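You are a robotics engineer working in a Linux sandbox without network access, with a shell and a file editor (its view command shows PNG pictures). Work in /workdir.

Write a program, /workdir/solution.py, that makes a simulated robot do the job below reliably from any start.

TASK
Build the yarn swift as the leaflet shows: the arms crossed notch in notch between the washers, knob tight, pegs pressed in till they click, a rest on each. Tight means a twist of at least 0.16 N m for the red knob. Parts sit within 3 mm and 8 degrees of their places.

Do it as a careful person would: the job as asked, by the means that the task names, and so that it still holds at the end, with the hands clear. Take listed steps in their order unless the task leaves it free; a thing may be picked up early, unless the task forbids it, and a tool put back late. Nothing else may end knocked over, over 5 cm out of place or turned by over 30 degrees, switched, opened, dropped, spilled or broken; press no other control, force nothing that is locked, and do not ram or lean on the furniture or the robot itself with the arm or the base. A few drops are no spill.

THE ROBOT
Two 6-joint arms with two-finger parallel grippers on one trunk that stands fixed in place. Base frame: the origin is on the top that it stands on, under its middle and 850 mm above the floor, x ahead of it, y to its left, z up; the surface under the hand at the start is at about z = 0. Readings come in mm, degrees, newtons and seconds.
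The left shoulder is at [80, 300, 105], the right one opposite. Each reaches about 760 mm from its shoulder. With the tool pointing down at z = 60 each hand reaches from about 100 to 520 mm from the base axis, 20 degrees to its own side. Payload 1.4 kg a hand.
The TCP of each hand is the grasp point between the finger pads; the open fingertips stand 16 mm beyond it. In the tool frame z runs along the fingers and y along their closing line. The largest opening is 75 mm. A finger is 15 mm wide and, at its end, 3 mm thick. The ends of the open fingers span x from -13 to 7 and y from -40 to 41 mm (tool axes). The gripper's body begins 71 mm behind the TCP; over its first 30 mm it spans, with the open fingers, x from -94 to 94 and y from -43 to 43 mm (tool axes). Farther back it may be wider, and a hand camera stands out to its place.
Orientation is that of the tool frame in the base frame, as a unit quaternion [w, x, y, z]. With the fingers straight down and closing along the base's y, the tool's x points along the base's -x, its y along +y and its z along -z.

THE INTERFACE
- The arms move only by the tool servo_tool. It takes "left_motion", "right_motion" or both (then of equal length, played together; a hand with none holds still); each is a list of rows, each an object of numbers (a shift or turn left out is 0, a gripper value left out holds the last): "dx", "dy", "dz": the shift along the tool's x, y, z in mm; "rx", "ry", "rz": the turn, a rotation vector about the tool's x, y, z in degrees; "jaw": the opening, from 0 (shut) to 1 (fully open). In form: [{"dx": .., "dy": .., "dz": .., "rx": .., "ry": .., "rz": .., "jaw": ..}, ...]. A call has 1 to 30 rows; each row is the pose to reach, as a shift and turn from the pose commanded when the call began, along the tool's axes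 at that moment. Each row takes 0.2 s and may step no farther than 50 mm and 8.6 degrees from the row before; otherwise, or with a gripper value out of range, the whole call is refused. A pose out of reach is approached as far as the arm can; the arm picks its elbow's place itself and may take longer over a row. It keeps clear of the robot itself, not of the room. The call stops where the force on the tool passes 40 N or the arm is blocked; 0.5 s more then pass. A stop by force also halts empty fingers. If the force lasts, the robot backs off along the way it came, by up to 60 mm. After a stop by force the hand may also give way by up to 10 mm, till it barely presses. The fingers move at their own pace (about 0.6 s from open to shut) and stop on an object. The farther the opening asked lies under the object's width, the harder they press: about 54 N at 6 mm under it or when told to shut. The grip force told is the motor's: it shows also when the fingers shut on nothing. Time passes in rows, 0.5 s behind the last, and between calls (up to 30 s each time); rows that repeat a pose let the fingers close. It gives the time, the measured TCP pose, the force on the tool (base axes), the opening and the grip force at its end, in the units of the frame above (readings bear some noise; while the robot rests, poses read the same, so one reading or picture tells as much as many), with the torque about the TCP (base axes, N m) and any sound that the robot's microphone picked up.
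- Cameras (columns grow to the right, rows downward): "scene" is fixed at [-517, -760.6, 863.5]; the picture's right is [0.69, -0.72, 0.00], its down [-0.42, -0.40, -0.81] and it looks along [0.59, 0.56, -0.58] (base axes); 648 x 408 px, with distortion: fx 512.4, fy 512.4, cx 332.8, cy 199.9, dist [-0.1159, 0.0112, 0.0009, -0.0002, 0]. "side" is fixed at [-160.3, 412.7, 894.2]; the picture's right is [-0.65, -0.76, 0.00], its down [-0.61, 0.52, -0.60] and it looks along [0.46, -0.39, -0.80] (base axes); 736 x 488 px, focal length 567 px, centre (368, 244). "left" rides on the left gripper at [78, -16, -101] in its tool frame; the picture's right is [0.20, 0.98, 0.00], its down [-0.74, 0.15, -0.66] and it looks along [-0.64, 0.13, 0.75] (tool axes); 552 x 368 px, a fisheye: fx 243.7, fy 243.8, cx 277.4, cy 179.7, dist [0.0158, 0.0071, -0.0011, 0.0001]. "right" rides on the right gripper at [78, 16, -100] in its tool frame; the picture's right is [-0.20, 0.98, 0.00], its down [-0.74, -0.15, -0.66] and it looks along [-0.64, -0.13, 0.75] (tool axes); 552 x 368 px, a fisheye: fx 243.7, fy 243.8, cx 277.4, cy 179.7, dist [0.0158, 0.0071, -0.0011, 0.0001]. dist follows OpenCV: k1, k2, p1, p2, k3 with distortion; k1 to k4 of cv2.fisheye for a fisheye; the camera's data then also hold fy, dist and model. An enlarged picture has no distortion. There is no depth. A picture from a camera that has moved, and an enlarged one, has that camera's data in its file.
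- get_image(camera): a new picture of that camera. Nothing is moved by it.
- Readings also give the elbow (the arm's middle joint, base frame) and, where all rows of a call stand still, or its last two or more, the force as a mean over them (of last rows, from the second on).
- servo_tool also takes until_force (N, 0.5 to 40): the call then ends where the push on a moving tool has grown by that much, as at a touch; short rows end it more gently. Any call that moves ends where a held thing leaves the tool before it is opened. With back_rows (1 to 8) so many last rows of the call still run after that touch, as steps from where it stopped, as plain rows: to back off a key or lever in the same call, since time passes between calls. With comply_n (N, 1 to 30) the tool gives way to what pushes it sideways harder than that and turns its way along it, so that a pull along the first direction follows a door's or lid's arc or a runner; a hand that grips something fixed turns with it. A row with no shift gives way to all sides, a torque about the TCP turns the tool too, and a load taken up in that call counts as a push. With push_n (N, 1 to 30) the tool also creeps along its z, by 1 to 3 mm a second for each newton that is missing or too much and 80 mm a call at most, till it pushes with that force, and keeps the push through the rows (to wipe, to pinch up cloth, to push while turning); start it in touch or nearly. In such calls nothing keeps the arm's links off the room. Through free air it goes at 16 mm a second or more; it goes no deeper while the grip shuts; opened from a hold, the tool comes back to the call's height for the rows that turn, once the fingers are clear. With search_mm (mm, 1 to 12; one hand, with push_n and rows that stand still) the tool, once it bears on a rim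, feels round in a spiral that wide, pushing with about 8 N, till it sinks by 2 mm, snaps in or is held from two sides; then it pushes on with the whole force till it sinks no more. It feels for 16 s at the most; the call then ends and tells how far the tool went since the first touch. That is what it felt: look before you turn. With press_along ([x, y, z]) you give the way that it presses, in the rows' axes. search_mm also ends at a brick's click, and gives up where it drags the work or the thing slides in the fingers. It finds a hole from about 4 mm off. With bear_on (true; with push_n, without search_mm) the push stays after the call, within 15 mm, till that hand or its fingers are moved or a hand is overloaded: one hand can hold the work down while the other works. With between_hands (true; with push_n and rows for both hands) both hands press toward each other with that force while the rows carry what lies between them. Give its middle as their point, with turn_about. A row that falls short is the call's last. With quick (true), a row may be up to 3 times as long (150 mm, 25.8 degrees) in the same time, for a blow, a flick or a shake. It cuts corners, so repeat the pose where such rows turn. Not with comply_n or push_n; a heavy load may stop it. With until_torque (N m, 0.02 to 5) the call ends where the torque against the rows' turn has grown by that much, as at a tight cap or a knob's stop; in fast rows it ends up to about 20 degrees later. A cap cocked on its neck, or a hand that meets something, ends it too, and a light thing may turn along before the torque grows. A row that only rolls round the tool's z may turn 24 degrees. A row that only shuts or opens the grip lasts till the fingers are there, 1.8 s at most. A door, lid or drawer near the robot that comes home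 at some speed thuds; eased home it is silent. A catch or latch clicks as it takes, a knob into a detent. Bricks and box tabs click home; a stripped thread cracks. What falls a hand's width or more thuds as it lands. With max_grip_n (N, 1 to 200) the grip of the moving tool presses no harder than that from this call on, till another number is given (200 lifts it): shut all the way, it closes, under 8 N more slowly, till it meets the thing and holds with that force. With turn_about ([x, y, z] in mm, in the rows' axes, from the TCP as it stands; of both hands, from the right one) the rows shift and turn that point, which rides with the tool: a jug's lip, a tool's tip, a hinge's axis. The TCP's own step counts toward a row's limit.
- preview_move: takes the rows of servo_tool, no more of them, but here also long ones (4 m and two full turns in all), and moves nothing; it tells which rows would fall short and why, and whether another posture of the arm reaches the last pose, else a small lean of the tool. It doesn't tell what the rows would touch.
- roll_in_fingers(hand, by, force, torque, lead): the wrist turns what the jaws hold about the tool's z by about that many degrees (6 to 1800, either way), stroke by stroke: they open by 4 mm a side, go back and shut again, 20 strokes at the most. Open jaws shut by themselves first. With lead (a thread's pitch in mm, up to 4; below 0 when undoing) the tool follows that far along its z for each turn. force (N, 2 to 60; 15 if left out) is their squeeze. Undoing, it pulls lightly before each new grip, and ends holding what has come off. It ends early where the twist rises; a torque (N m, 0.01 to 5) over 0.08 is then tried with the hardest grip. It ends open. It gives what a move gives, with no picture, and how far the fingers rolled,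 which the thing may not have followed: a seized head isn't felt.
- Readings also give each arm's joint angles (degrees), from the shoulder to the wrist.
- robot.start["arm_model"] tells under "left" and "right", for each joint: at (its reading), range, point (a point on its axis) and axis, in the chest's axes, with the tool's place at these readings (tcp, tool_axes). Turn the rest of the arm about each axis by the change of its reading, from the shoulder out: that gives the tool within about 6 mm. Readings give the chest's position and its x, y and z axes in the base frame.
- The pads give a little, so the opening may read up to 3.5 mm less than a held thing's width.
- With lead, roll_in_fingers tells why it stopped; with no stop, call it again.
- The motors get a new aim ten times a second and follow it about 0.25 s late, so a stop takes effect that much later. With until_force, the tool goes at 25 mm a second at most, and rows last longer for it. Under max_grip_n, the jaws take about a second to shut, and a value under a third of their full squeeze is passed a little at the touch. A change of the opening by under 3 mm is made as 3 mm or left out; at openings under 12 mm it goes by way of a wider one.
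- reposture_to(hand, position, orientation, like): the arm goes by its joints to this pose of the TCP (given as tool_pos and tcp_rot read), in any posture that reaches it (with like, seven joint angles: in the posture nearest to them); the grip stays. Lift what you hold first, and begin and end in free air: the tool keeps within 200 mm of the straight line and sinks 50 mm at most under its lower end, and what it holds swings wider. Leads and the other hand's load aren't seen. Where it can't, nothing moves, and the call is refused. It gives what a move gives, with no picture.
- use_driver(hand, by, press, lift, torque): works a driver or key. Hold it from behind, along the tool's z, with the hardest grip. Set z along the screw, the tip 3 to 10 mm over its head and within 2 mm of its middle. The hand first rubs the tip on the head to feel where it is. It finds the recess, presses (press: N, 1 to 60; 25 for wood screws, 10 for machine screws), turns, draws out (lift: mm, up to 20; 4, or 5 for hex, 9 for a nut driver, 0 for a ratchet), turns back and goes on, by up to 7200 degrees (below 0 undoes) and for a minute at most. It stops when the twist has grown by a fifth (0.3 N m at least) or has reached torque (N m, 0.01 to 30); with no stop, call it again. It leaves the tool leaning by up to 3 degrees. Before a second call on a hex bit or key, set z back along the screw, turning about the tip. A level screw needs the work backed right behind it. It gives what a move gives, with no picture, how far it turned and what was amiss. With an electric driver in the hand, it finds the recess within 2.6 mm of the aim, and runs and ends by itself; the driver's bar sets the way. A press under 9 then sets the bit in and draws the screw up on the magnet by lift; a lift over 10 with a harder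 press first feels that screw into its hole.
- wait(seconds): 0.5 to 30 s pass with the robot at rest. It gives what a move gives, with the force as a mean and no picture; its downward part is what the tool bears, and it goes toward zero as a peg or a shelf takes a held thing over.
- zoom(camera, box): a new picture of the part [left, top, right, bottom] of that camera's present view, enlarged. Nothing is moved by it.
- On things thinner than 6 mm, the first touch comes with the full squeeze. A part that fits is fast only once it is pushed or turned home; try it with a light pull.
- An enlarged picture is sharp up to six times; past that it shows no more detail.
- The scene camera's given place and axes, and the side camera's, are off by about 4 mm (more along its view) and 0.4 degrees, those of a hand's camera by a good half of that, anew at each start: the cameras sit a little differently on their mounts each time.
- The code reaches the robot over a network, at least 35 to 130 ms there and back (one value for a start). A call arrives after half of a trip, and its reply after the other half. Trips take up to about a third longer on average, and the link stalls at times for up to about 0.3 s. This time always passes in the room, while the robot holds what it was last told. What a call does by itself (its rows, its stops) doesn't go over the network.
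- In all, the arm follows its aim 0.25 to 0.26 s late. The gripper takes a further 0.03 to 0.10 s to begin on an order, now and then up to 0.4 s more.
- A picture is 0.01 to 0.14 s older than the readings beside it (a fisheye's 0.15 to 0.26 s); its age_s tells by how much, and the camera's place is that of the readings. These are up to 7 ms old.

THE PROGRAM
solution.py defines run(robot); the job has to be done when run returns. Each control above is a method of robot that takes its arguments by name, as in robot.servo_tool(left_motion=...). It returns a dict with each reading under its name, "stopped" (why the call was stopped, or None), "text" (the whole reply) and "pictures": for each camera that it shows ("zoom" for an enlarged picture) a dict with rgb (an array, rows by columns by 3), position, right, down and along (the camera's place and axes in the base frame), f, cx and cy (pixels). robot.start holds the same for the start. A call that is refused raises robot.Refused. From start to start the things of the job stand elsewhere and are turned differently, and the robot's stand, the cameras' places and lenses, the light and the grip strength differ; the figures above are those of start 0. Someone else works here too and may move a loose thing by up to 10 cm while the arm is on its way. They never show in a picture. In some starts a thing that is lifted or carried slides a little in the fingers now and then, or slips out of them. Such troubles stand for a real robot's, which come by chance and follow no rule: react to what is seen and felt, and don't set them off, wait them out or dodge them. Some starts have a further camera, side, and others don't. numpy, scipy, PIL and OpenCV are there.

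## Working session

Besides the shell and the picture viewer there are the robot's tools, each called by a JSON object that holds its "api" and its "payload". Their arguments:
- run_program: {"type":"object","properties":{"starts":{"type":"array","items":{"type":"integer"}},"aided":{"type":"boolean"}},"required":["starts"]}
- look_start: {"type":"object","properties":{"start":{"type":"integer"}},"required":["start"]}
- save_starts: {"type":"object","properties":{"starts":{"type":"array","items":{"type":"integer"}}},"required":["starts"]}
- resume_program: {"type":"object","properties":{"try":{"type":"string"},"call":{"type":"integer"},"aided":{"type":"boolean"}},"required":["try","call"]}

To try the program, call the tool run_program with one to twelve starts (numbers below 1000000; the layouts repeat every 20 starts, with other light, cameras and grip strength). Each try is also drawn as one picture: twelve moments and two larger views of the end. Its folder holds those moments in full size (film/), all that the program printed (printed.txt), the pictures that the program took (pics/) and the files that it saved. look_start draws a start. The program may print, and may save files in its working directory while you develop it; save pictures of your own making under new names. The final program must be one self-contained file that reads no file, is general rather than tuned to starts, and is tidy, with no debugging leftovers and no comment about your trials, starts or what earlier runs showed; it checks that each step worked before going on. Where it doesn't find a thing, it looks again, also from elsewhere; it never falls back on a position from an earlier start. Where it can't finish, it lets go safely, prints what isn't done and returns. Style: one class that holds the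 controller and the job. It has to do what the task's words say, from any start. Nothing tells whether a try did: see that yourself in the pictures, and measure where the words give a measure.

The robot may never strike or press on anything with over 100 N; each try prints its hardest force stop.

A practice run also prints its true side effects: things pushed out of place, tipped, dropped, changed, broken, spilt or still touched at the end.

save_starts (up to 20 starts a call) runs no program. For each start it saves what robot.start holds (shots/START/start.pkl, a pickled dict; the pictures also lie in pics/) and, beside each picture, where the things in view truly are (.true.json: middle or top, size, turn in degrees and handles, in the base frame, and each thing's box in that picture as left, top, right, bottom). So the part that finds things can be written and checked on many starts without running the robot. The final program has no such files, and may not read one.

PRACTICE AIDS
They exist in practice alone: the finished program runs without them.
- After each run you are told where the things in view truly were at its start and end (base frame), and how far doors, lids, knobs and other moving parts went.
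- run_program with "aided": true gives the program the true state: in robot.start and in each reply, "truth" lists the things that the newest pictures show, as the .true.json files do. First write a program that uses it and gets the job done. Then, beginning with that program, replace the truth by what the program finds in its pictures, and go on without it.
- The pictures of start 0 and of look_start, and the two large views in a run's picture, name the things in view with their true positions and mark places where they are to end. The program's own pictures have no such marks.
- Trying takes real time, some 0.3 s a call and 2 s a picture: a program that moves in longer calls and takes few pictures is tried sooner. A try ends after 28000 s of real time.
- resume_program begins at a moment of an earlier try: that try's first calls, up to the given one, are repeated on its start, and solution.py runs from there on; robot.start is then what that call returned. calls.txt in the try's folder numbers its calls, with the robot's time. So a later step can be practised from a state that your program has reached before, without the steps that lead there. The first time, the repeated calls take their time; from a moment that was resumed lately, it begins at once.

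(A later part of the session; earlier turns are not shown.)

```bash
cd /workdir && wc -l src/*.py && cat dev/build.sh && cat src/core.py
```

```text
  170 src/core.py
  190 src/find.py
  622 src/job.py
  160 src/move.py
  243 src/see.py
 1385 total
#!/bin/bash
# dev/build.sh [final] : concatenates the sources; without "final" the logging patch is appended (stdin: extra code)
cd /workdir
{ cat src/core.py; echo; echo; cat src/see.py; for n in find move job; do echo; cat src/$n.py; done
  if [ "$1" != final ]; then echo; echo; cat dev/log.py; cat; fi; } > solution.py
python3 -m py_compile solution.py
"""Builds the yarn swift: washer, crossed arms, washer, knob, four pegs, four rests.

Lengths are in mm and angles in degrees; poses are 4x4 matrices. The parts are
found by colour in the hand cameras and measured by fitting their edges. The same
fits tell how far the joints lie from their readings.
"""
from contextlib import suppress
from itertools import count, product, takewhile
from types import SimpleNamespace as Bag

import cv2
import numpy as np
from scipy.linalg import block_diag
from scipy.spatial import cKDTree
from scipy.spatial.transform import Rotation

inv, norm = np.linalg.inv, np.linalg.norm


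def frame(at=(0, 0, 0), turn=(0, 0, 0)):
    """The pose with this position and rotation vector."""
    pose = np.eye(4)
    pose[:3, :3] = cv2.Rodrigues(np.radians(np.array(turn, float)))[0]
    pose[:3, 3] = at
    return pose


def turn_of(pose):
    return Rotation.from_matrix(pose[:3, :3]).as_rotvec(degrees=True)


def carried(pose, points):
    """Points as placed by one pose, or by each of a stack of poses."""
    return np.asarray(points) @ np.swapaxes(pose[..., :3, :3], -1, -2) + (
        pose[:3, 3] if pose.ndim == 2 else pose[:, None, :3, 3])


def nudged(pose, shift=(0, 0, 0), turn=(0, 0, 0), about=None):
    """The pose turned about a point (its own origin by default), then shifted."""
    about = pose[:3, 3] if about is None else np.asarray(about, float)
    return frame(about + shift, turn) @ frame(-about) @ pose


def pointing(at, yaw, lean):
    """A tool pose with the fingers down, leaning towards the heading yaw."""
    return frame(at, (0, 0, yaw)) @ frame(turn=(0, 180 - lean, 0))


def heading(vector):
    return np.degrees(np.arctan2(vector[1], vector[0]))


def direction(angle):
    return np.array([np.cos(np.radians(angle)), np.sin(np.radians(angle)), 0])


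def wrapped(angle, period=360):
    return (angle + period / 2) % period - period / 2


def slant(pose):
    return np.degrees(np.arccos(np.clip(pose[2, 2], -1, 1)))


def segment(a, b, gap=1.5):
    """Edge samples along a line, each a point and its tangent."""
    a, b = np.array(a, float), np.array(b, float)
    size = max(2, round(norm(b - a) / gap))
    along = (np.arange(size)[:, None] + .5) / size
    return np.hstack([a + (b - a) * along, np.tile((b - a) / norm(b - a), (size, 1))])


def circle(radius, z, x=0):
    angle = np.linspace(0, 2 * np.pi, int(np.clip(5 * radius, 24, 160)), endpoint=False)
    cos, sin, flat = np.cos(angle), np.sin(angle), 0 * angle
    return np.c_[x + radius * cos, radius * sin, flat + z, -sin, cos, flat]


def ring(radius, z):
    return circle(radius, z)[::int(np.clip(5 * radius, 24, 160)) // 8, :3]


def turned_shape(profile, bore=0, slack=.15):
    """A round part, given by (radius, height) corners from its foot up; its edges lie within slack of that."""
    radii, heights = np.array(profile, float).T
    rims = profile + [(bore, 0), (bore, heights[-1])] * bool(bore)

    def inside(p):
        return np.hypot(p[..., 0], p[..., 1]) < np.interp(p[..., 2], heights, radii) - .25

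    wide, edges = radii.max(), np.vstack([circle(r, z) for r, z in rims])
    skin = [circle(np.interp(z, heights, radii), z)[::6, :3] for z in np.arange(0, heights[-1], 6)]
    return Bag(edges=edges, skin=np.vstack([edges[::4, :3], *skin]), profile=profile, inside=inside, slack=slack,
               low=np.array([-wide, -wide, 0]), high=np.array([wide, wide, heights[-1]]))


def arm_shape(notch_up):
    """A swift arm along x, with its notch, its bore and its two peg holes."""
    side = [(-130, 0), (130, 0), (130, 18), (15.4, 18), (15.4, 8.85), (-15.4, 8.85), (-15.4, 18), (-130, 18)]
    holes = [(5.5, 0, 0), (5.5, 8.85, 0)] + [(4.2, z, x) for z in (0, 18) for x in (-112, 112)]
    edges = [circle(*hole) for hole in holes]
    for (x0, z0), (x1, z1) in zip(side, side[1:] + side[:1]):
        edges += [segment((x0, y, z0), (x1, y, z1), 2.5) for y in (-15, 15)]
        edges += [segment((x0, -15, z0), (x0, 15, z0), 2)]
    edges = np.vstack(edges)
    if not notch_up:
        edges = edges * [1, 1, -1, 1, 1, -1] + [0, 0, 18, 0, 0, 0]

    def inside(p):
        return (np.abs(p[..., 0]) > 15.6) | ((p[..., 2] if notch_up else 18 - p[..., 2]) < 8.6)

    return Bag(edges=edges, skin=np.array(list(product(range(-130, 131, 10), (-15, 0, 15), (0, 18))), float),
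               profile=[], inside=inside, slack=.15, low=np.array([-130, -15, 0]), high=np.array([130, 15, 18]))


def gripper_shape(opening):
    """The gripper in the tool frame: the outline of its fingertips, its skin and the space that it hides."""
    outline = [((6.7, 2.8, 13.5), (6.55, 6.4, -6)), ((6.6, 2.1, 15.1), (6.25, .9, 15)),
               ((4.9, -.1, 14.85), (-3.4, -.1, 14.8)), ((-5.8, -.1, 13.3), (-17.6, -.1, 0))]
    edges = [segment(*[(x, side * (opening / 2 + y), z) for x, y, z in ends], gap=1)
             for ends in outline for side in (-1, 1)]

    def thickness(back):
        return 3.5 + .19 * back + .25 * np.maximum(back - 35, 0)

    def inside(p):
        back, out = 16 - p[..., 2], np.abs(p[..., 1]) - opening / 2
        return (back > 85) | ((out > -.8) & (out < thickness(back)) & (p[..., 0] > -6.5 - .9 * back))

    skin = [(x, side * (opening / 2 + out), 16 - back) for back in (0, 8, 18, 30, 45, 60) for side in (-1, 1)
            for out in (0, thickness(back)) for x in np.linspace(6.5, -4.5 - .9 * back, 2 + back // 12)]
    skin += product(np.linspace(-94, 10, 7), np.linspace(-43, 43, 6), (-71, -105, -140))
    skin += product((40, 60, 80, 100), np.linspace(-43, 43, 6), (-80, -110))
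    return Bag(edges=np.vstack(edges), skin=np.array(skin), profile=[], inside=inside, slack=.15,
               low=np.array([-80, -opening / 2 - 35, -110]), high=np.array([8, opening / 2 + 35, 16.5]))


def kind(shape, colour, spread, body, around=(), guides=((0, 0, 0),), **handling):
    """A kind of part.

    Its colour is (log red/green, log blue/green, log brightness), seen at the body points and not at
    those around. The guides are its points that must line up when it is put on. For handling: the jaws
    span its width at the point spot, depth beyond the TCP, coming from rise above at one of the leans.
    """
    return Bag(shape=shape, colour=np.array(colour), spread=np.array(spread), body=np.array(body, float),
               around=np.array(around, float).reshape(-1, 3), guides=guides, **handling)


ARM = dict(body=[(0, 0, 14), (-112, 0, 18), (112, 0, 18)], guides=[(-30, 0, 0), (30, 0, 0)],
           width=30, spot=(33, 0, 10), depth=10, rise=22, leans=(25, 32, 39), squeeze=200)
KINDS = {
    'base': kind(turned_shape([(70, 1), (70.2, 8.5), (66.3, 11), (66, 14), (20, 15), (18, 49), (17, 50), (5, 50),
                               (5, 86), (4, 87.5), (4, 99), (3, 101)]),
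                 (.36, -.47, 4.8), (.11, .12, .6), [(0, 0, 30), *ring(58, 12), *ring(35, 12)], ring(84, 5)),
    'washer': kind(turned_shape([(16.06, 0), (16.06, 9.04)], bore=5.47),
                   (.02, -.05, 5.45), (.07, .1, .35), ring(11, 8), ring(25, 5),
                   width=32, spot=(0, 0, 7.5), depth=10.5, rise=16, leans=(25, 32, 18, 39), squeeze=30),
    'dark arm': kind(arm_shape(notch_up=True), (.36, -.25, 4.4), (.13, .13, .6), **ARM),
    'pale arm': kind(arm_shape(notch_up=False), (.13, -.27, 5.3), (.1, .14, .4), **ARM),
    'knob': kind(turned_shape([(10.15, 0), (10.15, 7.1), (14.7, 7.9), (14.7, 19.9), (12, 23.15)], slack=.55),
                 (1., -.05, 4.4), (.35, .13, .7), ring(8, 12), ring(26, 12),
                 width=29, spot=(0, 0, 13.5), depth=6, rise=26, leans=(25, 32, 18, 39), squeeze=30),
    'peg': kind(turned_shape([(3, 0), (4, 1.5), (4, 11), (7, 11), (7, 91), (5.85, 96), (3, 99)]),
                (.45, -.6, 4.4), (.13, .16, .7), [(0, 0, z) for z in (50, 16, 28, 40, 62, 74, 86, 94)],
                [(0, 0, -8), (0, 0, 114), *[(0, y, z) for y in (-14, 14) for z in (30, 55, 80)]],
                width=14, spot=(0, 0, 80), depth=4, rise=36, leans=(15, 22, 29), squeeze=200),
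    'rest': kind(turned_shape([(19, 0), (19, 9), (11.5, 16)], bore=7.6),
                 (-.75, -.04, 4.6), (.35, .13, .7), ring(14, 9), ring(28, 6),
                 width=38, spot=(0, 0, 7.5), depth=10.5, rise=22, leans=(22, 29, 36), squeeze=30),
}
```

```bash
cd /workdir && cat src/job.py
```

```text
    # Looking round

    VIEWPOINTS = [((230, 300, 168), 0, 0), ((330, 280, 165), 0, 20), ((215, 140, 168), -48, 0),
                  ((275, 20, 170), -52, 20), ((330, 130, 190), -30, 25), ((200, 10, 190), -65, 20),
                  ((260, 390, 160), 20, 5), ((380, -20, 200), -45, 35)]

    def viewpoint(self, hand, number):
        (x, y, z), yaw, lean = self.VIEWPOINTS[number]
        side = np.sign(hand.foot[1])
        return pointing((x, side * y, z), side * yaw, lean)

    def picture(self, hand, points=None):
        """A new view from a hand's camera: all of it, or enlarged round these points of the room."""
        if points is None:
            return self.view_of(hand, self.robot.get_image(camera=hand.side)['pictures'][hand.side])
        pixels = self.project(hand.first_view, carried(inv(self.tool(hand) @ hand.mount), points))
        half = np.clip(np.ptp(pixels, axis=0).max() / 2 + 12, 46, 130)
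        middle = np.clip((pixels.min(0) + pixels.max(0)) / 2, half, np.array(hand.first_view.image.shape[1::-1]) - half)
        box = [int(edge) for edge in (*(middle - half), *(middle + half))]
        return self.view_of(hand, self.robot.zoom(camera=hand.side, box=box)['pictures']['zoom'])

    def survey(self):
        for hand, names in ((self.left, ['dark arm', 'pale arm', 'washer', 'knob']), (self.right, ['rest', 'peg'])):
            self.slide(hand, (-15, 0, 15), pace=15)
            self.travel(hand, self.viewpoint(hand, 0), 75)
            self.calibrate(self.picture(hand, carried(self.tool(hand), gripper_shape(75).edges[:, :3])))
            if hand is self.left:
                self.discover(hand.first_view, names[:2])
            self.search(hand, names + ['base'], self.missing)
            self.park(hand)

    def search(self, hand, names, wanted):
        """Looks from one viewpoint after another for as long as one of these kinds is wanted."""
        for number in range(len(self.VIEWPOINTS)):
            if not any(wanted(name) for name in names):
                return
            if self.go_to_viewpoint(hand, number):
                view = self.picture(hand)
                self.discover(view, names)
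                self.discover(view, names)

    def go_to_viewpoint(self, hand, number):
        options = [(up, nudged(self.viewpoint(hand, number), (0, 0, up))) for up in (0, 40)]
        pose = self.best_stance(hand, options, 0, self.skin_of(hand, 100))[1] if number else options[0][1]
        return pose is not None and self.travel(hand, pose)

    def park(self, hand):
        if norm(self.meant(hand) - self.viewpoint(hand, 0)) > 25:
            self.travel(hand, self.viewpoint(hand, 0))

    def spot(self, hand, part):
        """Looks whether a part is still about where it was, and finds it anew if it is in the picture."""
        view = self.picture(hand)
        self.track(view, 10, [part, *self.nearby(view, 230)])
        if not self.is_there(part):
            self.relocate(view, part)
            self.track(view, 6, [part, *self.nearby(view, 230)])
        if hand.held and not self.matches(hand.held):
            self.track(view, 45, [hand.held])
            self.track(view, 6, [part, *self.nearby(view, 230)])
        if part is self.base and self.mounted('dark arm') and self.is_there(part) and self.cross_evidence(view) < -15:
            self.find_cross(view)
            self.track(view, 4, [part, *self.nearby(view, 230)])
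        return self.is_there(part)

    def relocate(self, view, part):
        """Seeks a part that was moved: by its outline round the old place, then by its colour all over the picture."""
        start, others = Bag(pose=part.pose, attitude=part.attitude), self.parts
        self.parts = [other for other in others if other is not part and (other.parent is None or part.name != 'base')]
        guesses, self.parts = self.candidates(view, part.name, 3), others
        for guess in start, *guesses:
            self.place(part, guess.pose if 'arm' in part.name else nudged(start.pose, (guess.pose - start.pose)[:3, 3]))
            part.attitude = guess.attitude
            self.track(view, 45 if guess is start else 10, [part])
            if self.is_there(part) and all(norm((other.pose - part.pose)[:3, 3]) > 25
                                           for other in self.loose() if other is not part):
                return
        self.place(part, start.pose)
        part.attitude = start.attitude

    @property
    def base(self):
        return next(part for part in self.parts if part.name == 'base')

    def find_base(self):
        for number, hand in product((2, 3, 4, 5, 7), (self.left, self.right)):
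            self.park(self.other(hand))
            if self.go_to_viewpoint(hand, number) and self.spot(hand, self.base):
                return
        raise RuntimeError('the base is not to be seen')

    # Planning the steps

    @staticmethod
    def grip(name, yaw, lean):
        """The tool's pose on a part, in the part's frame."""
        sort = KINDS[name]
        return frame(turn=(0, 0, yaw)) @ pointing(sort.spot, 0, lean) @ frame((0, 0, -sort.depth))

    def places(self, name):
        """The free places for such a part: its parent, where its foot goes there, and how far above it enters."""
        if name == 'peg':
            places = [Bag(parent=arm, at=(x, 0, 7), entry=11)
                      for arm in self.mounted('dark arm', 'pale arm') for x in (-112, 112)]
        elif name == 'rest':
            places = [Bag(parent=peg, at=(0, 0, 11), entry=88) for peg in self.mounted('peg')]
        else:
            z = {'washer': 77 if self.mounted('washer') else 50, 'knob': 94.5}.get(name, 59)
            return [Bag(parent=self.base, at=(0, 0, z), entry=(92 if name == 'pale arm' else 101) - z)]
        return [place for place in places if not any(
            part.parent is place.parent and norm(part.seat[:3, 3] - place.at) < 50 for part in self.mounted(name))]

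    def lean_cost(self, hand, pose, best=0):
        return ((self.turned_from_radial(hand, pose) - best) / 45) ** 2

    @staticmethod
    def stretch_cost(hand, point, easy):
        return (max(0, norm((point - hand.foot)[:2]) - easy) / 30) ** 2

    def pick_stance(self, hand, part, lean):
        sort = KINDS[part.name]
        yaws = (0, 180) if 'arm' in part.name else range(0, 360, 15)
        poses = [part.pose @ self.grip(part.name, yaw, lean) for yaw in yaws]
        stretch = self.stretch_cost(hand, part.pose[:3, 3], 330)
        options = [(self.lean_cost(hand, pose) + stretch, pose)
                   for pose in poses if abs(self.turned_from_radial(hand, pose)) < 130]
        return self.best_stance(hand, options, sort.rise + 25, gripper_shape(sort.width + 18).skin, [part])

    def on_place(self, name, place, yaw, up=0):
        """A part's pose this far up the way into its place. At an arm's end it leans as the arm will dip."""
        at = carried(place.parent.pose, np.add(place.at, (0, 0, min(up, place.entry))))
        if name == 'pale arm':
            yaw += wrapped(heading(self.mounted('dark arm')[0].pose[:, 0]) - yaw, 90)
        lean = np.cross(self.base.pose[:3, 3] - at, (0, 0, self.DIP.get(name, 0) / 112))
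        return frame(at + (0, 0, max(0, up - place.entry)), lean) @ frame(turn=(0, 0, yaw))

    def put_stance(self, hand, name, held, place):
        """The cost and tool pose for putting a part, held so in the tool frame, on this place."""
        at = carried(place.parent.pose, place.at)
        yaws, best, weight = np.arange(0, 360, 7.5), 0, 1
        if name == 'dark arm':
            best, weight = -45 * np.sign(hand.foot[1]), 4
        if name == 'pale arm':
            yaws = heading(self.mounted('dark arm')[0].pose[:, 0]) + np.array([-90, 90])
        if name == 'peg':
            yaws, weight = [heading(self.base.pose[:3, 3] - at) - heading(-inv(held)[:3, 0])], 4
        stretch = self.stretch_cost(hand, at, 420 if place.parent is self.base else 320)
        poses = [self.on_place(name, place, yaw) @ inv(held) for yaw in yaws]
        options = [(self.lean_cost(hand, pose, best) * weight + stretch, pose)
                   for pose in poses if abs(self.turned_from_radial(hand, pose)) < 80]
        skin, ignored = gripper_shape(KINDS[name].width + 10).skin, [place.parent]
        if place.parent is self.base:
            ignored += self.mounted()
        if 'arm' in name:
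            skin = np.vstack([skin, carried(held, KINDS[name].shape.skin)])
        return self.best_stance(hand, options, place.entry + 14, skin, ignored)

    def best_place(self, hand, name, held):
        return min(((*self.put_stance(hand, name, held, place), place) for place in self.places(name)),
                   key=lambda option: option[0])

    def plan(self, name):
        """The cheapest way to mount a part of this kind, as (cost, hand, part, lean)."""
        best = np.inf, None, None, None
        for part in sorted(self.loose(name), key=lambda part: norm(part.pose[:3, 3] - self.base.pose[:3, 3])):
            for hand, (rank, lean) in product((self.left, self.right), enumerate(KINDS[name].leans)):
                if rank < best[0] and norm(part.pose[:3, 3] - hand.foot) < 540:
                    cost = self.best_place(hand, name, inv(self.grip(name, 0, lean)))[0]
                    if cost < np.inf:
                        cost += self.pick_stance(hand, part, lean)[0] + 2 * rank
                    best = min(best, (cost, hand, part, lean), key=lambda option: option[0])
            if best[0] < np.inf:
                break
        return best

    # Handling

    def holds(self, hand, name):
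        return abs(self.read(hand, 'width') - KINDS[name].width) < 5 and self.read(hand, 'grasp_force') > 3

    def line_up(self, hand, goal, watched, points, within, coming=(0, 0, 8)):
        """Settles at the goal, a function of the parts' poses, till a close look agrees."""
        for _ in range(5):
            self.settle(hand, goal(), min(within * .8, 2), coming)
            self.track(self.picture(hand, points()), 4, watched)
            if not self.is_there(watched[0]):
                return False
            if self.off_by(hand, goal()) < within:
                break
        return self.off_by(hand, goal()) < within + 1.5

    def fetch(self, hand, part, lean):
        """Picks a loose part up; tells whether the hand holds it."""
        sort = KINDS[part.name]
        for _ in range(3):
            pose = self.pick_stance(hand, part, lean)[1]
            if pose is None:
                return False
            grip = inv(part.pose) @ pose
            if not self.travel(hand, nudged(pose, (0, 0, sort.rise + 25)), sort.width + 18):
                return False
            if not self.spot(hand, part):
                self.parts.remove(part)
                return False
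            if norm((part.pose @ grip - pose)[:3, 3]) < 18:
                break
        points = part.shape.skin[np.abs(part.shape.skin[:, 0]) < 60]
        if not self.line_up(hand, lambda: nudged(part.pose @ grip, (0, 0, sort.rise)), [part],
                            lambda: carried(part.pose, points), 1.5):
            return False
        if self.slide(hand, (0, 0, (part.pose @ grip - self.tool(hand))[2, 3])) > 7:
            self.slide(hand, (0, 0, sort.rise + 25), pace=8)
            return False
        gripped, taken_at = self.tool(hand), self.joints(hand)
        self.set_jaws(hand, 0, sort.squeeze)
        if self.holds(hand, part.name):
            part.origin, part.taken_at = part.pose, taken_at
            part.pose = part.seat = frame((inv(gripped) @ part.pose - inv(grip))[:3, 3] * [1, 0, 1]) @ inv(grip)
            hand.held, part.hand, part.play, part.miss = part, hand, self.HELD, np.zeros(3)
            self.slide(hand, (0, 0, 14), pace=4)
            self.slide(hand, (0, 0, sort.rise), pace=10)
        return self.still_held(hand)

    def still_held(self, hand):
        if hand.held and self.holds(hand, hand.held.name):
            return True
        if hand.held:
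            self.parts.remove(hand.held)
        hand.held = None
        self.set_jaws(hand, 60)
        self.slide(hand, (0, 0, 25), pace=10)
        return False

    def put(self, hand):
        """Puts the held part on its place; tells whether it was let go there."""
        part = hand.held
        for attempt in range(6):
            _, pose, place = self.best_place(hand, part.name, part.pose)
            if pose is None:
                return False
            yaw, parent = heading((pose @ part.pose)[:, 0]), place.parent

            def above(up):
                return nudged(self.on_place(part.name, place, yaw, up), -part.miss) @ inv(part.pose)

            def beside(up):
                return nudged(above(place.entry), self.sidestep(hand, place, above(place.entry), up) + (0, 0, up))

            def points():
                return np.vstack([carried(parent.pose, np.add(place.at, [*ring(32, 0), *ring(9, place.entry)])),
                                  carried(self.tool(hand) @ part.pose, ring(22, 10))])

            self.travel(hand, beside(16))
            if not self.still_held(hand):
                return False
            if not self.spot(hand, self.base):
                self.find_base()
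                continue
            if self.off_by(hand, beside(16)) > 25:
                continue
            hides = part.name in ('dark arm', 'pale arm', 'rest')
            within = 5 if hides else .8 if part.name == 'peg' else 1.1
            coming = (beside(6) - beside(-2))[:3, 3]
            if not self.line_up(hand, lambda: beside(6), [parent, part, self.base, *self.mounted()], points, within, coming):
                continue
            if hides:
                self.follow(hand, [beside(12), above(place.entry + 12)])
                self.settle(hand, above(place.entry + 6), .7)
            if not self.still_held(hand):
                return False
            if self.insert(hand, part, place, above):
                self.let_go(hand, place)
                return True
            if 'pop' in self.heard and parent.name == 'peg':
                self.unmount(parent)
                return False
            if part.name != 'peg':
                part.miss = .7 * direction(135 * attempt)
        return False

    def unmount(self, part):
        part.parent, part.seat, part.attitude, part.play = None, None, part.pose, self.RESTING

    def sidestep(self, hand, place, pose, up):
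        """Where to wait beside the way in: off a post that the part would hide; a peg on the line of sight."""
        if hand.held.name in ('dark arm', 'pale arm', 'rest'):
            return -34 * np.sign(hand.mount[1, 3]) * pose[:3, 1]
        if hand.held.name != 'peg':
            return np.zeros(3)
        sight = pose[:3, :3] @ (hand.mount - hand.held.pose)[:3, 3]
        return sight / sight[2] * [1, 1, 0] * (min(up, 6) + 1)

    def let_go(self, hand, place):
        """Opens the fingers on a part that sits in its place, and rises clear."""
< truncated lines 295-335 >
...es, radii)]
        self.follow(hand, rounds)

    def square_up(self, hand, above):
        """Turns the pale arm on the spindle till it lies square to the dark one."""
        for _ in range(4):
            self.track(self.picture(hand), 4, [hand.held, *self.family(self.base)])
            twist = turn_of(above(0) @ inv(self.tool(hand)))[2]
            if abs(twist) < .5:
                return
            self.swing(hand, self.base.pose[:3, 3], np.clip(twist, -8, 8), pace=.6)

    def insert(self, hand, part, place, above):
        """Lowers the held part from over its entry on to its seat; backs out if it does not go in."""
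        self.heard = ''
        if part.name == 'peg':
            return self.press_peg(hand, place, above)
        if part.name == 'rest':
            down = self.lower(hand, above(place.entry - 22)) and self.lower(hand, above(7), step=12)
        else:
            down = self.work_down(hand, above(max(place.entry - 10, -1.5)))
            if down and part.name == 'pale arm':
                self.square_up(hand, above)
            down = down and (part.name == 'knob' or self.work_down(hand, above(-.5))) and self.looks_down(hand, place)
        if not down:
            self.rise_to(hand, above(place.entry + 12))
        return down

    def looks_down(self, hand, place):
        """Whether a close look shows the held part on its seat; it may have given way in the fingers instead."""
        self.look_at_place(hand, place)
        off = carried(inv(place.parent.pose) @ self.tool(hand), hand.held.pose[:3, 3]) - place.at
        return self.matches(hand.held) and norm(off[:2]) < 4 and off[2] < 3.5

    def look_at_place(self, hand, place):
        view = self.picture(hand, carried(place.parent.pose, np.add(place.at, ring(40, 15))))
        self.track(view, 4, [hand.held, *self.family(self.base)])
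        return view

    def press_peg(self, hand, place, above):
        """Brings the tenon in along the line of sight, where depth errors do not count, and presses till it clicks."""
        start, aim = self.meant(hand), above(place.entry)
        waiting = nudged(aim, self.sidestep(hand, place, aim, 6) + (0, 0, 6))

        def at(up, side):
            return nudged(start, (aim - waiting)[:3, 3] + self.sidestep(hand, place, aim, side) + (0, 0, up))

        self.follow(hand, [at(up, side) for up, side in (
            (4, 4), (2, 2), (1, 1), (0, 0), (-1, -1), (-2, -2), (-3, -3), (-4, -4), (-5, -5), (-7, -5), (-9, -4),
            (-11, -3), (-13, -2), (-14, -1))])
        self.follow(hand, [at(-15, -1)] * 2, push=7)
        if 'snap' not in self.heard and not self.tenon_is_in(hand, place):
            self.follow(hand, [at(-10, -1), at(0, -1), at(10, -1)])
            return False
        for push in (10, 13, 16, 19, 21, 23, 23):
            if 'snap' not in self.heard:
                self.follow(hand, [nudged(at(-17, -1), shift) for shift in [*ring(2.5 * (push > 15), 0), (0, 0, 0)]],
                            push=push)
        self.follow(hand, [at(-14, -1), at(-11, -1)])
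        if 'snap' not in self.heard:
            self.let_go(hand, place)
            raise RuntimeError('a peg stands in its hole, but does not click')
        return True

    def tenon_is_in(self, hand, place):
        """Judges by how deep the peg seems, how far the tool is held up and whether the tenon still shows."""
        arm, peg, view = place.parent, hand.held, self.look_at_place(hand, place)
        tip, eye = (carried(inv(arm.pose) @ self.tool(hand), pose[:3, 3]) - place.at for pose in (peg.pose, hand.mount))
        sight = tip - eye
        on_axis = tip - sight * (tip[:2] @ sight[:2]) / (sight[:2] @ sight[:2])
        on_top = tip + sight * (place.entry - tip[2]) / sight[2]
        peg.miss = peg.miss + .5 * arm.pose[:3, :2] @ np.clip(on_top[:2], -2.5, 2.5)
        edges = self.outline(view, peg)
        miss, clear = self.nearest_edges(view, *self.traced(view, inv(hand.mount) @ peg.pose, edges[edges[:, 2] < 10]), 4)
        showing, lag = np.mean(clear * (np.abs(miss) < 2)), (self.tool(hand) - self.meant(hand))[2, 3]
        self.debug = place.entry - tip[2], place.entry - on_axis[2], lag, showing, on_top[0] * np.sign(place.at[0]), on_top[1] * np.sign(place.at[0])
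        return 2 * place.entry - tip[2] - on_axis[2] - lag - 10 * showing > 1

    def mount(self, name):
        """Makes one try at mounting a part of this kind; tells whether it is on."""
        self.seek(name, lambda name: not self.loose(name))
        if not self.loose(name):
            raise RuntimeError(f'no loose {name} is to be seen')
        if name in ('pale arm', 'peg', 'rest'):
            self.bring_round(self.left if name == 'pale arm' else self.right, name)
        _, hand, part, lean = self.plan(name)
        if hand is None:
            raise RuntimeError(f'the {name} is out of reach')
        self.park(self.other(hand))
        if self.fetch(hand, part, lean) and self.put(hand):
            return self.confirm(hand, part)
        if hand.held:
            self.put_back(hand)
        return False

    def confirm(self, hand, part):
        """Looks whether a part sits where it was put. One that is not seen there is sought elsewhere."""
        self.spot(hand, self.base)
        if not self.matches(part):
            self.track(self.picture(hand, carried(part.pose, part.shape.skin)), 4, self.family(self.base))
        if self.matches(part):
            return True
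        self.parts.remove(part)
        self.seek(part.name, self.missing)
        if not self.missing(part.name):
            return False
        self.parts.append(part)
        self.find_base()
        if part.seen > 60 and part.match < .35:
            self.parts.remove(part)
        return part in self.parts

    def seek(self, name, wanted):
        for hand in (self.right, self.left) if name in ('peg', 'rest') else (self.left, self.right):
            if wanted(name):
                self.park(self.other(hand))
                self.search(hand, [name], wanted)

    def put_back(self, hand):
        """Sets the held part down where it was taken from."""
        part = hand.held
        pose = self.true_tool(hand, part.taken_at)[0] @ part.seat @ inv(part.pose)
        rise = KINDS[part.name].rise + 15
        self.travel(hand, nudged(pose, (0, 0, rise)))
        self.settle(hand, nudged(pose, (0, 0, 18)))
        (self.work_down if part.name == 'peg' else self.lower)(hand, pose)
        hand.held, part.hand, part.seat, part.pose, part.play = None, None, None, part.origin, self.RESTING
        self.set_jaws(hand, KINDS[part.name].width + 14)
        self.slide(hand, (0, 0, rise), pace=8)

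    def other(self, hand):
        return self.right if hand is self.left else self.left

    def bring_round(self, hand, name):
        """Turns the cross until a free place for such a part lies well for this hand."""
        for _ in range(5):
            best = np.inf, 0
            for angle in sorted(range(-180, 181, 15), key=abs):
                effort = 2.5 * bool(angle) + abs(angle) / 120
                if effort < best[0]:
                    self.spin_cross(angle)
                    for rank, lean in enumerate(KINDS[name].leans[:2]):
                        cost = self.best_place(hand, name, inv(self.grip(name, 0, lean)))[0]
                        best = min(best, (cost + effort + 2 * rank, angle))
                    self.spin_cross(-angle)
            if not best[1] or not any(self.turn_cross(np.clip(best[1], -most, most)) for most in (90, 60, 30)):
                return

    def turning_stance(self, angle):
        """The best way to lead the cross round by this angle, as (cost, hand, peg or bare arm, arm, grip)."""
        pegs, axis, options, best = self.mounted('peg'), self.base.pose[:3, 3], [], (14, None, None, None, None)
        for hand, arm, x, lean in product((self.right, self.left), self.mounted('dark arm', 'pale arm'),
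                                          (-112, 112), (15, 28)):
            part = next((peg for peg in pegs if peg.parent is arm and peg.seat[0, 3] * x > 0), arm)
            for yaw, askew in product((0, 180), (0,) if part is arm else (0, -40, 40)):
                grip = pointing((x, 0, 10 if part is arm else 85), yaw + askew, lean)
                poses = [nudged(arm.pose @ grip, turn=(0, 0, share * angle), about=axis) for share in (0, .5, 1)]
                cost = max(self.lean_cost(hand, pose) + self.stretch_cost(hand, pose[:3, 3], 330) for pose in poses)
                options.append((cost + lean / 15 + abs(askew) / 30, hand, part, arm, grip, poses))
        for cost, hand, part, arm, grip, poses in sorted(options, key=lambda option: option[0]):
            if cost < best[0] and all(self.within_reach(hand, nudged(pose, (0, 0, up))) for pose in poses for up in (0, 45)):
                cost = self.best_stance(hand, [(cost, poses[0])], 45, gripper_shape(KINDS[part.name].width + 24).skin, [part])[0]
                best = min(best, (cost, hand, part, arm, grip), key=lambda option: option[0])
        return best

    def turn_cross(self, angle):
        """Takes a peg, or a bare end of an arm, loosely between the fingers and leads it round."""
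        _, hand, part, arm, grip = self.turning_stance(angle)
        if hand is None:
            return False
        width = KINDS[part.name].width
        self.park(self.other(hand))
        self.travel(hand, nudged(arm.pose @ grip, (0, 0, 45)), width + 24)
        if self.spot(hand, self.base) and self.off_by(hand, nudged(arm.pose @ grip, (0, 0, 45))) < 30:
            self.settle(hand, nudged(arm.pose @ grip, (0, 0, 38)), 2)
            if self.slide(hand, (0, 0, -38), pace=5) < 8:
                self.set_jaws(hand, width + 5)
                start = self.tool(hand)
                self.swing(hand, self.base.pose[:3, 3], angle, pace=4)
                self.spin_cross(turn_of(self.tool(hand) @ inv(start))[2])
                self.set_jaws(hand, width + 24)
            self.slide(hand, (0, 0, 45), pace=9)
            self.spot(hand, self.base)
        return True

    def screwing_stance(self, knob):
        """The hand, its pose on the knob, and how far it can turn each way from there."""
        options = []
        for hand, lean in product((self.right, self.left), (0, 10, 20, 30)):
            at = knob.pose[:3, 3]
            pose = frame(at) @ self.grip('knob', heading(at - hand.foot), lean)
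            if self.within_reach(hand, nudged(pose, (0, 0, 26))):
                back, forth = (sum(10 for _ in takewhile(
                    lambda angle: self.within_reach(hand, nudged(pose, turn=(0, 0, way * angle), about=at)),
                    range(10, 101, 10))) for way in (1, -1))
                options.append((back + forth - 2 * lean, hand, lean, back, forth))
        if not options:
            raise RuntimeError('the knob is out of reach')
        return max(options, key=lambda option: option[0])[1:]

    def tighten(self):
        """Screws the knob down stroke by stroke, then pulls it tight with the full grip."""
        knob = self.mounted('knob')[0]
        hand, lean, back, forth = self.screwing_stance(knob)
        self.park(self.other(hand))

        def over(up, lean=lean):
            at = carried(self.base.pose, knob.seat[:3, 3])
            return frame(at + (0, 0, up)) @ self.grip('knob', heading(at - hand.foot), lean)

        self.travel(hand, over(45, max(lean, 15)), 50)
        self.spot(hand, self.base)
        self.travel(hand, over(26))
        self.line_up(hand, lambda: over(24), [self.base, *self.mounted()],
                     lambda: carried(self.base.pose, [*ring(45, 70), *ring(15, 118)]), 1.2)
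        self.slide(hand, (0, 0, (over(0) - self.tool(hand))[2, 3]))
        axis, firm = self.base.pose[:3, 3], False
        self.swing(hand, axis, back, pace=16, quick=True)
        for _ in range(int(3400 / (back + forth)) + 4):
            start = self.tool(hand)
            self.set_jaws(hand, 0, 200 if firm else 25)
            drop = min((back + forth) / 360 * 1.25, knob.seat[2, 3] - 86)
            if firm and self.pull_tight(hand, axis, min(back + forth, 75)):
                self.set_jaws(hand, 46)
                break
            firm = not firm and not self.swing(hand, axis, -(back + forth), pace=14, drop=drop, quick=True,
                                               until_torque=.13)
            turned = -heading((self.tool(hand) @ inv(start))[:, 0])
            turned = (turned + 20) % 360 - 20
            knob.seat = nudged(knob.seat, (0, 0, -min(turned / 360 * 1.25, knob.seat[2, 3] - 86)))
            self.set_jaws(hand, 46)
            pose = nudged(over(0), turn=(0, 0, back), about=axis)
            self.follow(hand, [nudged(pose, turn=(0, 0, -angle), about=axis)
                               for angle in np.linspace(turned, 0, int(turned / 18) + 2)], quick=True)
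        else:
            raise RuntimeError('the knob did not come tight')
        self.tight = True
        self.slide(hand, (0, 0, 26), pace=7)
        self.travel(hand, over(50, max(lean, 15)))
        self.spot(hand, self.base)
        return True

    def pull_tight(self, hand, axis, most):
        """Turns the knob in small steps, bearing on it so that the base stays put, till the twist is enough."""
        twists, tight = [0], False
        while not tight and 2 * len(twists) <= most:
            self.swing(hand, axis, -2, pace=4, push=8)
            twists.append(self.read(hand, 'ft_torque')[2])
            tight = min(twists[-2:]) >= self.TIGHT or twists[-1] >= 1.4 * self.TIGHT
        self.drive(hand, [hand.goal])
        return tight

    TIGHT = .33  # N m as read: the 0.16 asked for, the wrist's own friction and a margin
    STEPS = ['washer', 'dark arm', 'pale arm', 'washer', 'knob', 'tighten'] + ['peg'] * 4 + ['rest'] * 4

    def remaining(self):
        steps = list(self.STEPS)
        for name in [part.name for part in self.mounted()] + ['tighten'] * self.tight:
            steps.remove(name)
        return steps

    def do(self, step):
        return self.tighten() if step == 'tighten' else self.mount(step)

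    def assemble(self):
        if self.missing('base'):
            raise RuntimeError('the base is not to be seen')
        failures = 0
        while self.remaining():
            failures = 0 if self.do(self.remaining()[0]) else failures + 1
            if failures == 4:
                raise RuntimeError(f'the step "{self.remaining()[0]}" keeps failing')

    def build(self):
        try:
            self.survey()
            self.assemble()
        except (RuntimeError, self.robot.Refused) as trouble:
            print(f'Stopped: {trouble}. Not done: {", ".join(self.remaining())}.')
        for hand in (self.left, self.right):
            with suppress(self.robot.Refused):
                if hand.held:
                    self.put_back(hand)
                self.park(hand)


def run(robot):
    SwiftBuilder(robot).build()
```

```bash
cd /workdir && sed -n 290,340p src/job.py && cat src/move.py
```

```text
        sight = pose[:3, :3] @ (hand.mount - hand.held.pose)[:3, 3]
        return sight / sight[2] * [1, 1, 0] * (min(up, 6) + 1)

    def let_go(self, hand, place):
        """Opens the fingers on a part that sits in its place, and rises clear."""
        part, parent, at = hand.held, place.parent, place.at
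        yaw = heading((inv(parent.pose) @ self.tool(hand) @ part.pose)[:, 0])
        if part.name == 'pale arm':
            parent, at, yaw = self.mounted('dark arm')[0], (0, 0, 0), 90
        hand.held, part.hand, part.parent, part.play = None, None, parent, self.SEATED[part.name]
        part.seat = frame(at, (0, 0, yaw))
        part.pose = parent.pose @ part.seat
        self.set_jaws(hand, KINDS[part.name].width + 14)
        self.slide(hand, (0, 0, max(place.entry, KINDS[part.name].rise) + 8), pace=8)

    DIP = {'peg': 2.5, 'rest': 1.5}
    SEATED = {'washer': (.5, .5, .4, 1, 1, 1), 'knob': (.5, .5, 1, 1.5, 1.5, 1), 'peg': (.4, .4, .5, 3, 3, 1),
              'rest': (.5, .5, .5, 2, 2, 1), 'dark arm': (.5, .5, .5, 2.5, 2.5, .5), 'pale arm': (.4, .4, .4, 1.5, 1.5, 1)}

    def lower(self, hand, pose, step=6):
        """Goes down to a pose in short steps, until something holds the tool up; tells whether it got there."""
        least = lag = min(2, (self.tool(hand) - self.meant(hand))[2, 3])
        while (way := (self.tool(hand) - pose)[2, 3]) > 1.5 and lag < least + 4.5:
            shift = np.r_[(pose - self.meant(hand))[:2, 3], -way]
            lag = self.slide(hand, shift * min(1, step / way))
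            least = min(least, lag)
        return way < 4

    def work_down(self, hand, pose):
        """Lowers to a pose, wiggling wherever the part catches on a rim."""
        for bearing in (2.5, 2, 3.5):
            if self.lower(hand, pose):
                return True
            self.wiggle(hand, pose, bearing)
        return self.lower(hand, pose)

    def rise_to(self, hand, pose):
        self.slide(hand, (0, 0, (pose - self.meant(hand))[2, 3]), pace=5)

    def wiggle(self, hand, pose, bearing):
        """Spirals and rocks the held part over a pose, aiming this far below where the tool is held up."""
        middle = nudged(pose, (0, 0, (self.tool(hand) - pose)[2, 3] - bearing))
        centre, angles = carried(middle @ hand.held.pose, (0, 0, 9)), np.arange(0, 1261, 30)
        radii, phase = np.interp(angles, (0, 750, 1110, 1260), (.8, 4.5, 4.5, 0)), 240 * bearing
        rounds = [nudged(middle, radius * direction(phase + angle), min(radius, 3) * direction(-1.5 * angle), centre)
                  for angle, radius in zip(angles, radii)]
        self.follow(hand, rounds)

    def square_up(self, hand, above):
        """Turns the pale arm on the spindle till it lies square to the dark one."""
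        for _ in range(4):
    # Moving

    BAND = np.array([.37, .75, 1, .8, .72, .65])  # how far friction lets each joint trail its aim
    STIFFNESS = np.array([80, 80, 80, 10, 10, 10])  # N m per radian

    def joints(self, hand):
        angles = self.read(hand, 'joint angles')[self.JOINTS]
        return (angles + self.solve(hand, self.read_pose(hand), angles)) / 2

    def tool(self, hand):
        return self.true_tool(hand, self.joints(hand))[0]

    def joints_for(self, hand, pose, near=None):
        """The readings at which the tool truly has this pose."""
        return self.solve(hand, frame(-hand.bias[6:]) @ pose, near) - hand.bias[:6]

    def take_stock(self, hand):
        """Starts the aim afresh from where the arm is."""
        hand.aim, hand.goal, hand.lead = self.read_pose(hand), self.joints(hand), np.zeros(6)

    def restart(self, hand):
        """After a stop the commanded pose is not known: commands the pose that is read."""
        self.take_stock(hand)
        position, orientation, like = (self.read(hand, name).tolist() for name in ('tool_pos', 'tcp_rot', 'joint angles'))
        with suppress(self.robot.Refused):
            self.now = self.robot.reposture_to(hand=hand.side, position=position, orientation=orientation, like=like)

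    def command(self, hand, aims, jaw=None, **options):
        """Plays these aims, cut into rows; tells whether they ran to their end."""
        path, pace = [hand.aim], 2.5 if options.get('quick') else 1
        for aim in aims:
            last, step = path[-1], inv(path[-1]) @ aim
            rows = int(max(norm(step[:3, 3]) / 45, norm(turn_of(step)) / 8.4) / pace) + 1
            path += [last @ frame(step[:3, 3] * row / rows, turn_of(step) * row / rows) for row in range(1, rows + 1)]
        while len(path) > 1:
            steps = list(takewhile(lambda step: norm(turn_of(step)) < 155, inv(hand.aim) @ np.array(path[1:31])))
            rows = [dict(zip(('dx', 'dy', 'dz', 'rx', 'ry', 'rz'), map(float, [*step[:3, 3], *turn_of(step)])))
                    for step in steps]
            if jaw is not None:
                rows[0]['jaw'] = jaw / 75
            self.now = self.robot.servo_tool(**{f'{hand.side}_motion': rows}, **options)
            self.heard += str(self.now.get('heard') or '')
            path = path[len(rows):]
            hand.aim = path[0]
            if 'measured' in (self.now['stopped'] or '') or 'out of reach' in self.now['text']:
                self.restart(hand)
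                return False
        return True

    def drive(self, hand, path, push=0, **options):
        """Goes through these joint angles, leading each joint by its friction, and rests there."""
        aims = []
        for joints in path:
            hand.lead, hand.goal = np.clip(hand.lead + 3 * (joints - hand.goal), -self.BAND, self.BAND), joints
            torques = -push * np.degrees(self.forward(hand, joints)[1][2]) / 1000
            joints = joints + hand.lead + hand.trim + np.degrees(torques / self.STIFFNESS)
            aims.append(self.forward(hand, np.clip(joints, *(hand.limits + [1.5, -1.5]).T))[0])
        return self.command(hand, aims + aims[-1:], **options)

    def follow(self, hand, poses, **options):
        path = [hand.goal]
        for pose in poses:
            path.append(self.joints_for(hand, pose, path[-1]))
        return self.drive(hand, path[1:], **options)

    def meant(self, hand):
        """The pose that the tool was last sent to."""
        return self.true_tool(hand, hand.goal)[0]

    def slide(self, hand, shift, pace=2.5, **options):
        """Shifts the tool along a straight line; returns how far above its goal it ends."""
        start, rows = self.meant(hand), int(norm(shift) / pace) + 1
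        self.follow(hand, [nudged(start, np.array(shift) * row / rows) for row in range(1, rows + 1)], **options)
        return self.tool(hand)[2, 3] - start[2, 3] - shift[2]

    def swing(self, hand, about, angle, pace, drop=0, **options):
        """Turns the tool round an upright axis, by pace degrees a row."""
        start, shares = self.meant(hand), np.linspace(0, 1, int(abs(angle) / pace) + 2)[1:]
        return self.follow(hand, [nudged(start, (0, 0, -drop * share), (0, 0, angle * share), about)
                                  for share in shares], **options)

    def settle(self, hand, pose, within=.6, coming=(0, 0, 8)):
        """Comes to rest at a pose, every joint against its friction as on the way on from there."""
        joints = self.joints_for(hand, pose, hand.goal)
        back = self.joints_for(hand, nudged(pose, coming), joints) - joints
        back += np.where(back > -.05, 1, -1) * [1, 1.7, 1.7, 1.7, 1.7, 1.4]
        for gain in (.9, .6, .6, .5, .5):
            self.drive(hand, [joints + back * share for share in (.5, 1, 1, .83, .66, .5, .37, .24, .13, .06, 0)])
            if self.off_by(hand, pose) < within:
                return
            hand.trim = hand.trim + gain * (joints - self.joints(hand))
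            if np.abs(hand.trim).max() > 2.5:
                hand.trim = np.zeros(6)
                self.restart(hand)

    def off_by(self, hand, pose):
        """How far the fingertips, or what they hold, lie beside where they would be with the tool at this pose."""
        points = [(0, 0, 10)] if hand.held is None else carried(hand.held.pose, KINDS[hand.held.name].guides)
        return norm((carried(self.tool(hand), points) - carried(pose, points)) * [1, 1, .3], axis=1).max()

    def set_jaws(self, hand, opening, squeeze=200):
        self.command(hand, [hand.aim] * 3, jaw=opening, max_grip_n=squeeze)

    # Planning

    def obstacles(self, ignored=()):
        skins = [carried(part.pose, part.shape.skin) for part in self.parts if part.hand is None and part not in ignored]
        return cKDTree(np.vstack([np.full((1, 3), 1e4), *skins]))

    @staticmethod
    def skin_of(hand, opening):
        held = [carried(hand.held.pose, hand.held.shape.skin)] if hand.held else []
        return np.vstack([gripper_shape(opening).skin, *held])

    def within_reach(self, hand, pose):
        joints = self.joints_for(hand, pose)
        margin = min((joints - hand.limits[:, 0]).min(), (hand.limits[:, 1] - joints).min())
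        camera = carried(pose, hand.mount[:3, 3])[:2]
        return (margin > 4 and np.abs(self.true_tool(hand, joints)[0] - pose).max() < .1
                and norm(camera - hand.foot[:2]) > 110 and norm(camera) > 65 and abs(joints[4] - 90) < 65)

    def best_stance(self, hand, options, rise, skin, ignored=()):
        """Out of (cost, pose) options, the best that stays in reach and clear up to this far above the pose."""
        obstacles, best = self.obstacles(ignored), (np.inf, None)
        for cost, pose in sorted(options, key=lambda option: option[0]):
            if cost >= best[0]:
                break
            poses = [nudged(pose, (0, 0, up)) for up in (rise, 0, rise / 2)]
            gap = obstacles.query(carried(np.array(poses), skin), distance_upper_bound=22)[0].min()
            cost += (max(0, 22 - gap) / 7) ** 2
            if gap > 2 and cost < best[0] and all(self.within_reach(hand, each) for each in poses[:2]):
                best = cost, pose
        return best

    def turned_from_radial(self, hand, pose):
        return wrapped(heading(-pose[:3, 0]) - heading(pose[:3, 3] - hand.foot))

    def travel(self, hand, pose, opening=None):
        """Goes to a pose through free air, in an arch as high as the things in between demand."""
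        skin = self.skin_of(hand, opening or float(self.read(hand, 'width')))
        start, end, obstacles = hand.goal, self.joints_for(hand, pose), self.obstacles()

        def arch(height, edge, steps):
            share = np.linspace(0, 1, steps + 1)[1:, None]
            across = np.clip((share - edge / 2) / (1 - edge), 0, 1)
            lift = height * np.sin(np.pi / 2 * np.minimum(1, np.minimum(share, 1 - share) / .3))
            return start + (end - start) * across + lift * [0, -1, 0, 0, 0, 0]

        def risk(route):
            points = carried(np.array([self.true_tool(hand, joints)[0] for joints in arch(*route, 24)]), skin)
            gaps = np.minimum(obstacles.query(points, distance_upper_bound=35)[0], points[..., 2] - self.BOARD).min(1)
            paces = norm(np.gradient(points, axis=0), axis=-1).mean(1) / 15
            return np.maximum(35 - gaps, 0) ** 3 @ paces + 100 * route[0]

        route = min([(0, 0), *product((6, 12, 20, 30), (.2, .45))], key=risk)
        steps = int(np.abs(end - start).max() / 6.5 + route[0] / 3) + 3
        if not self.drive(hand, arch(*route, steps), jaw=opening):
            self.drive(hand, [hand.goal + np.array([0, -6, 0, 0, 0, 0])])
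            return False
        return True
```

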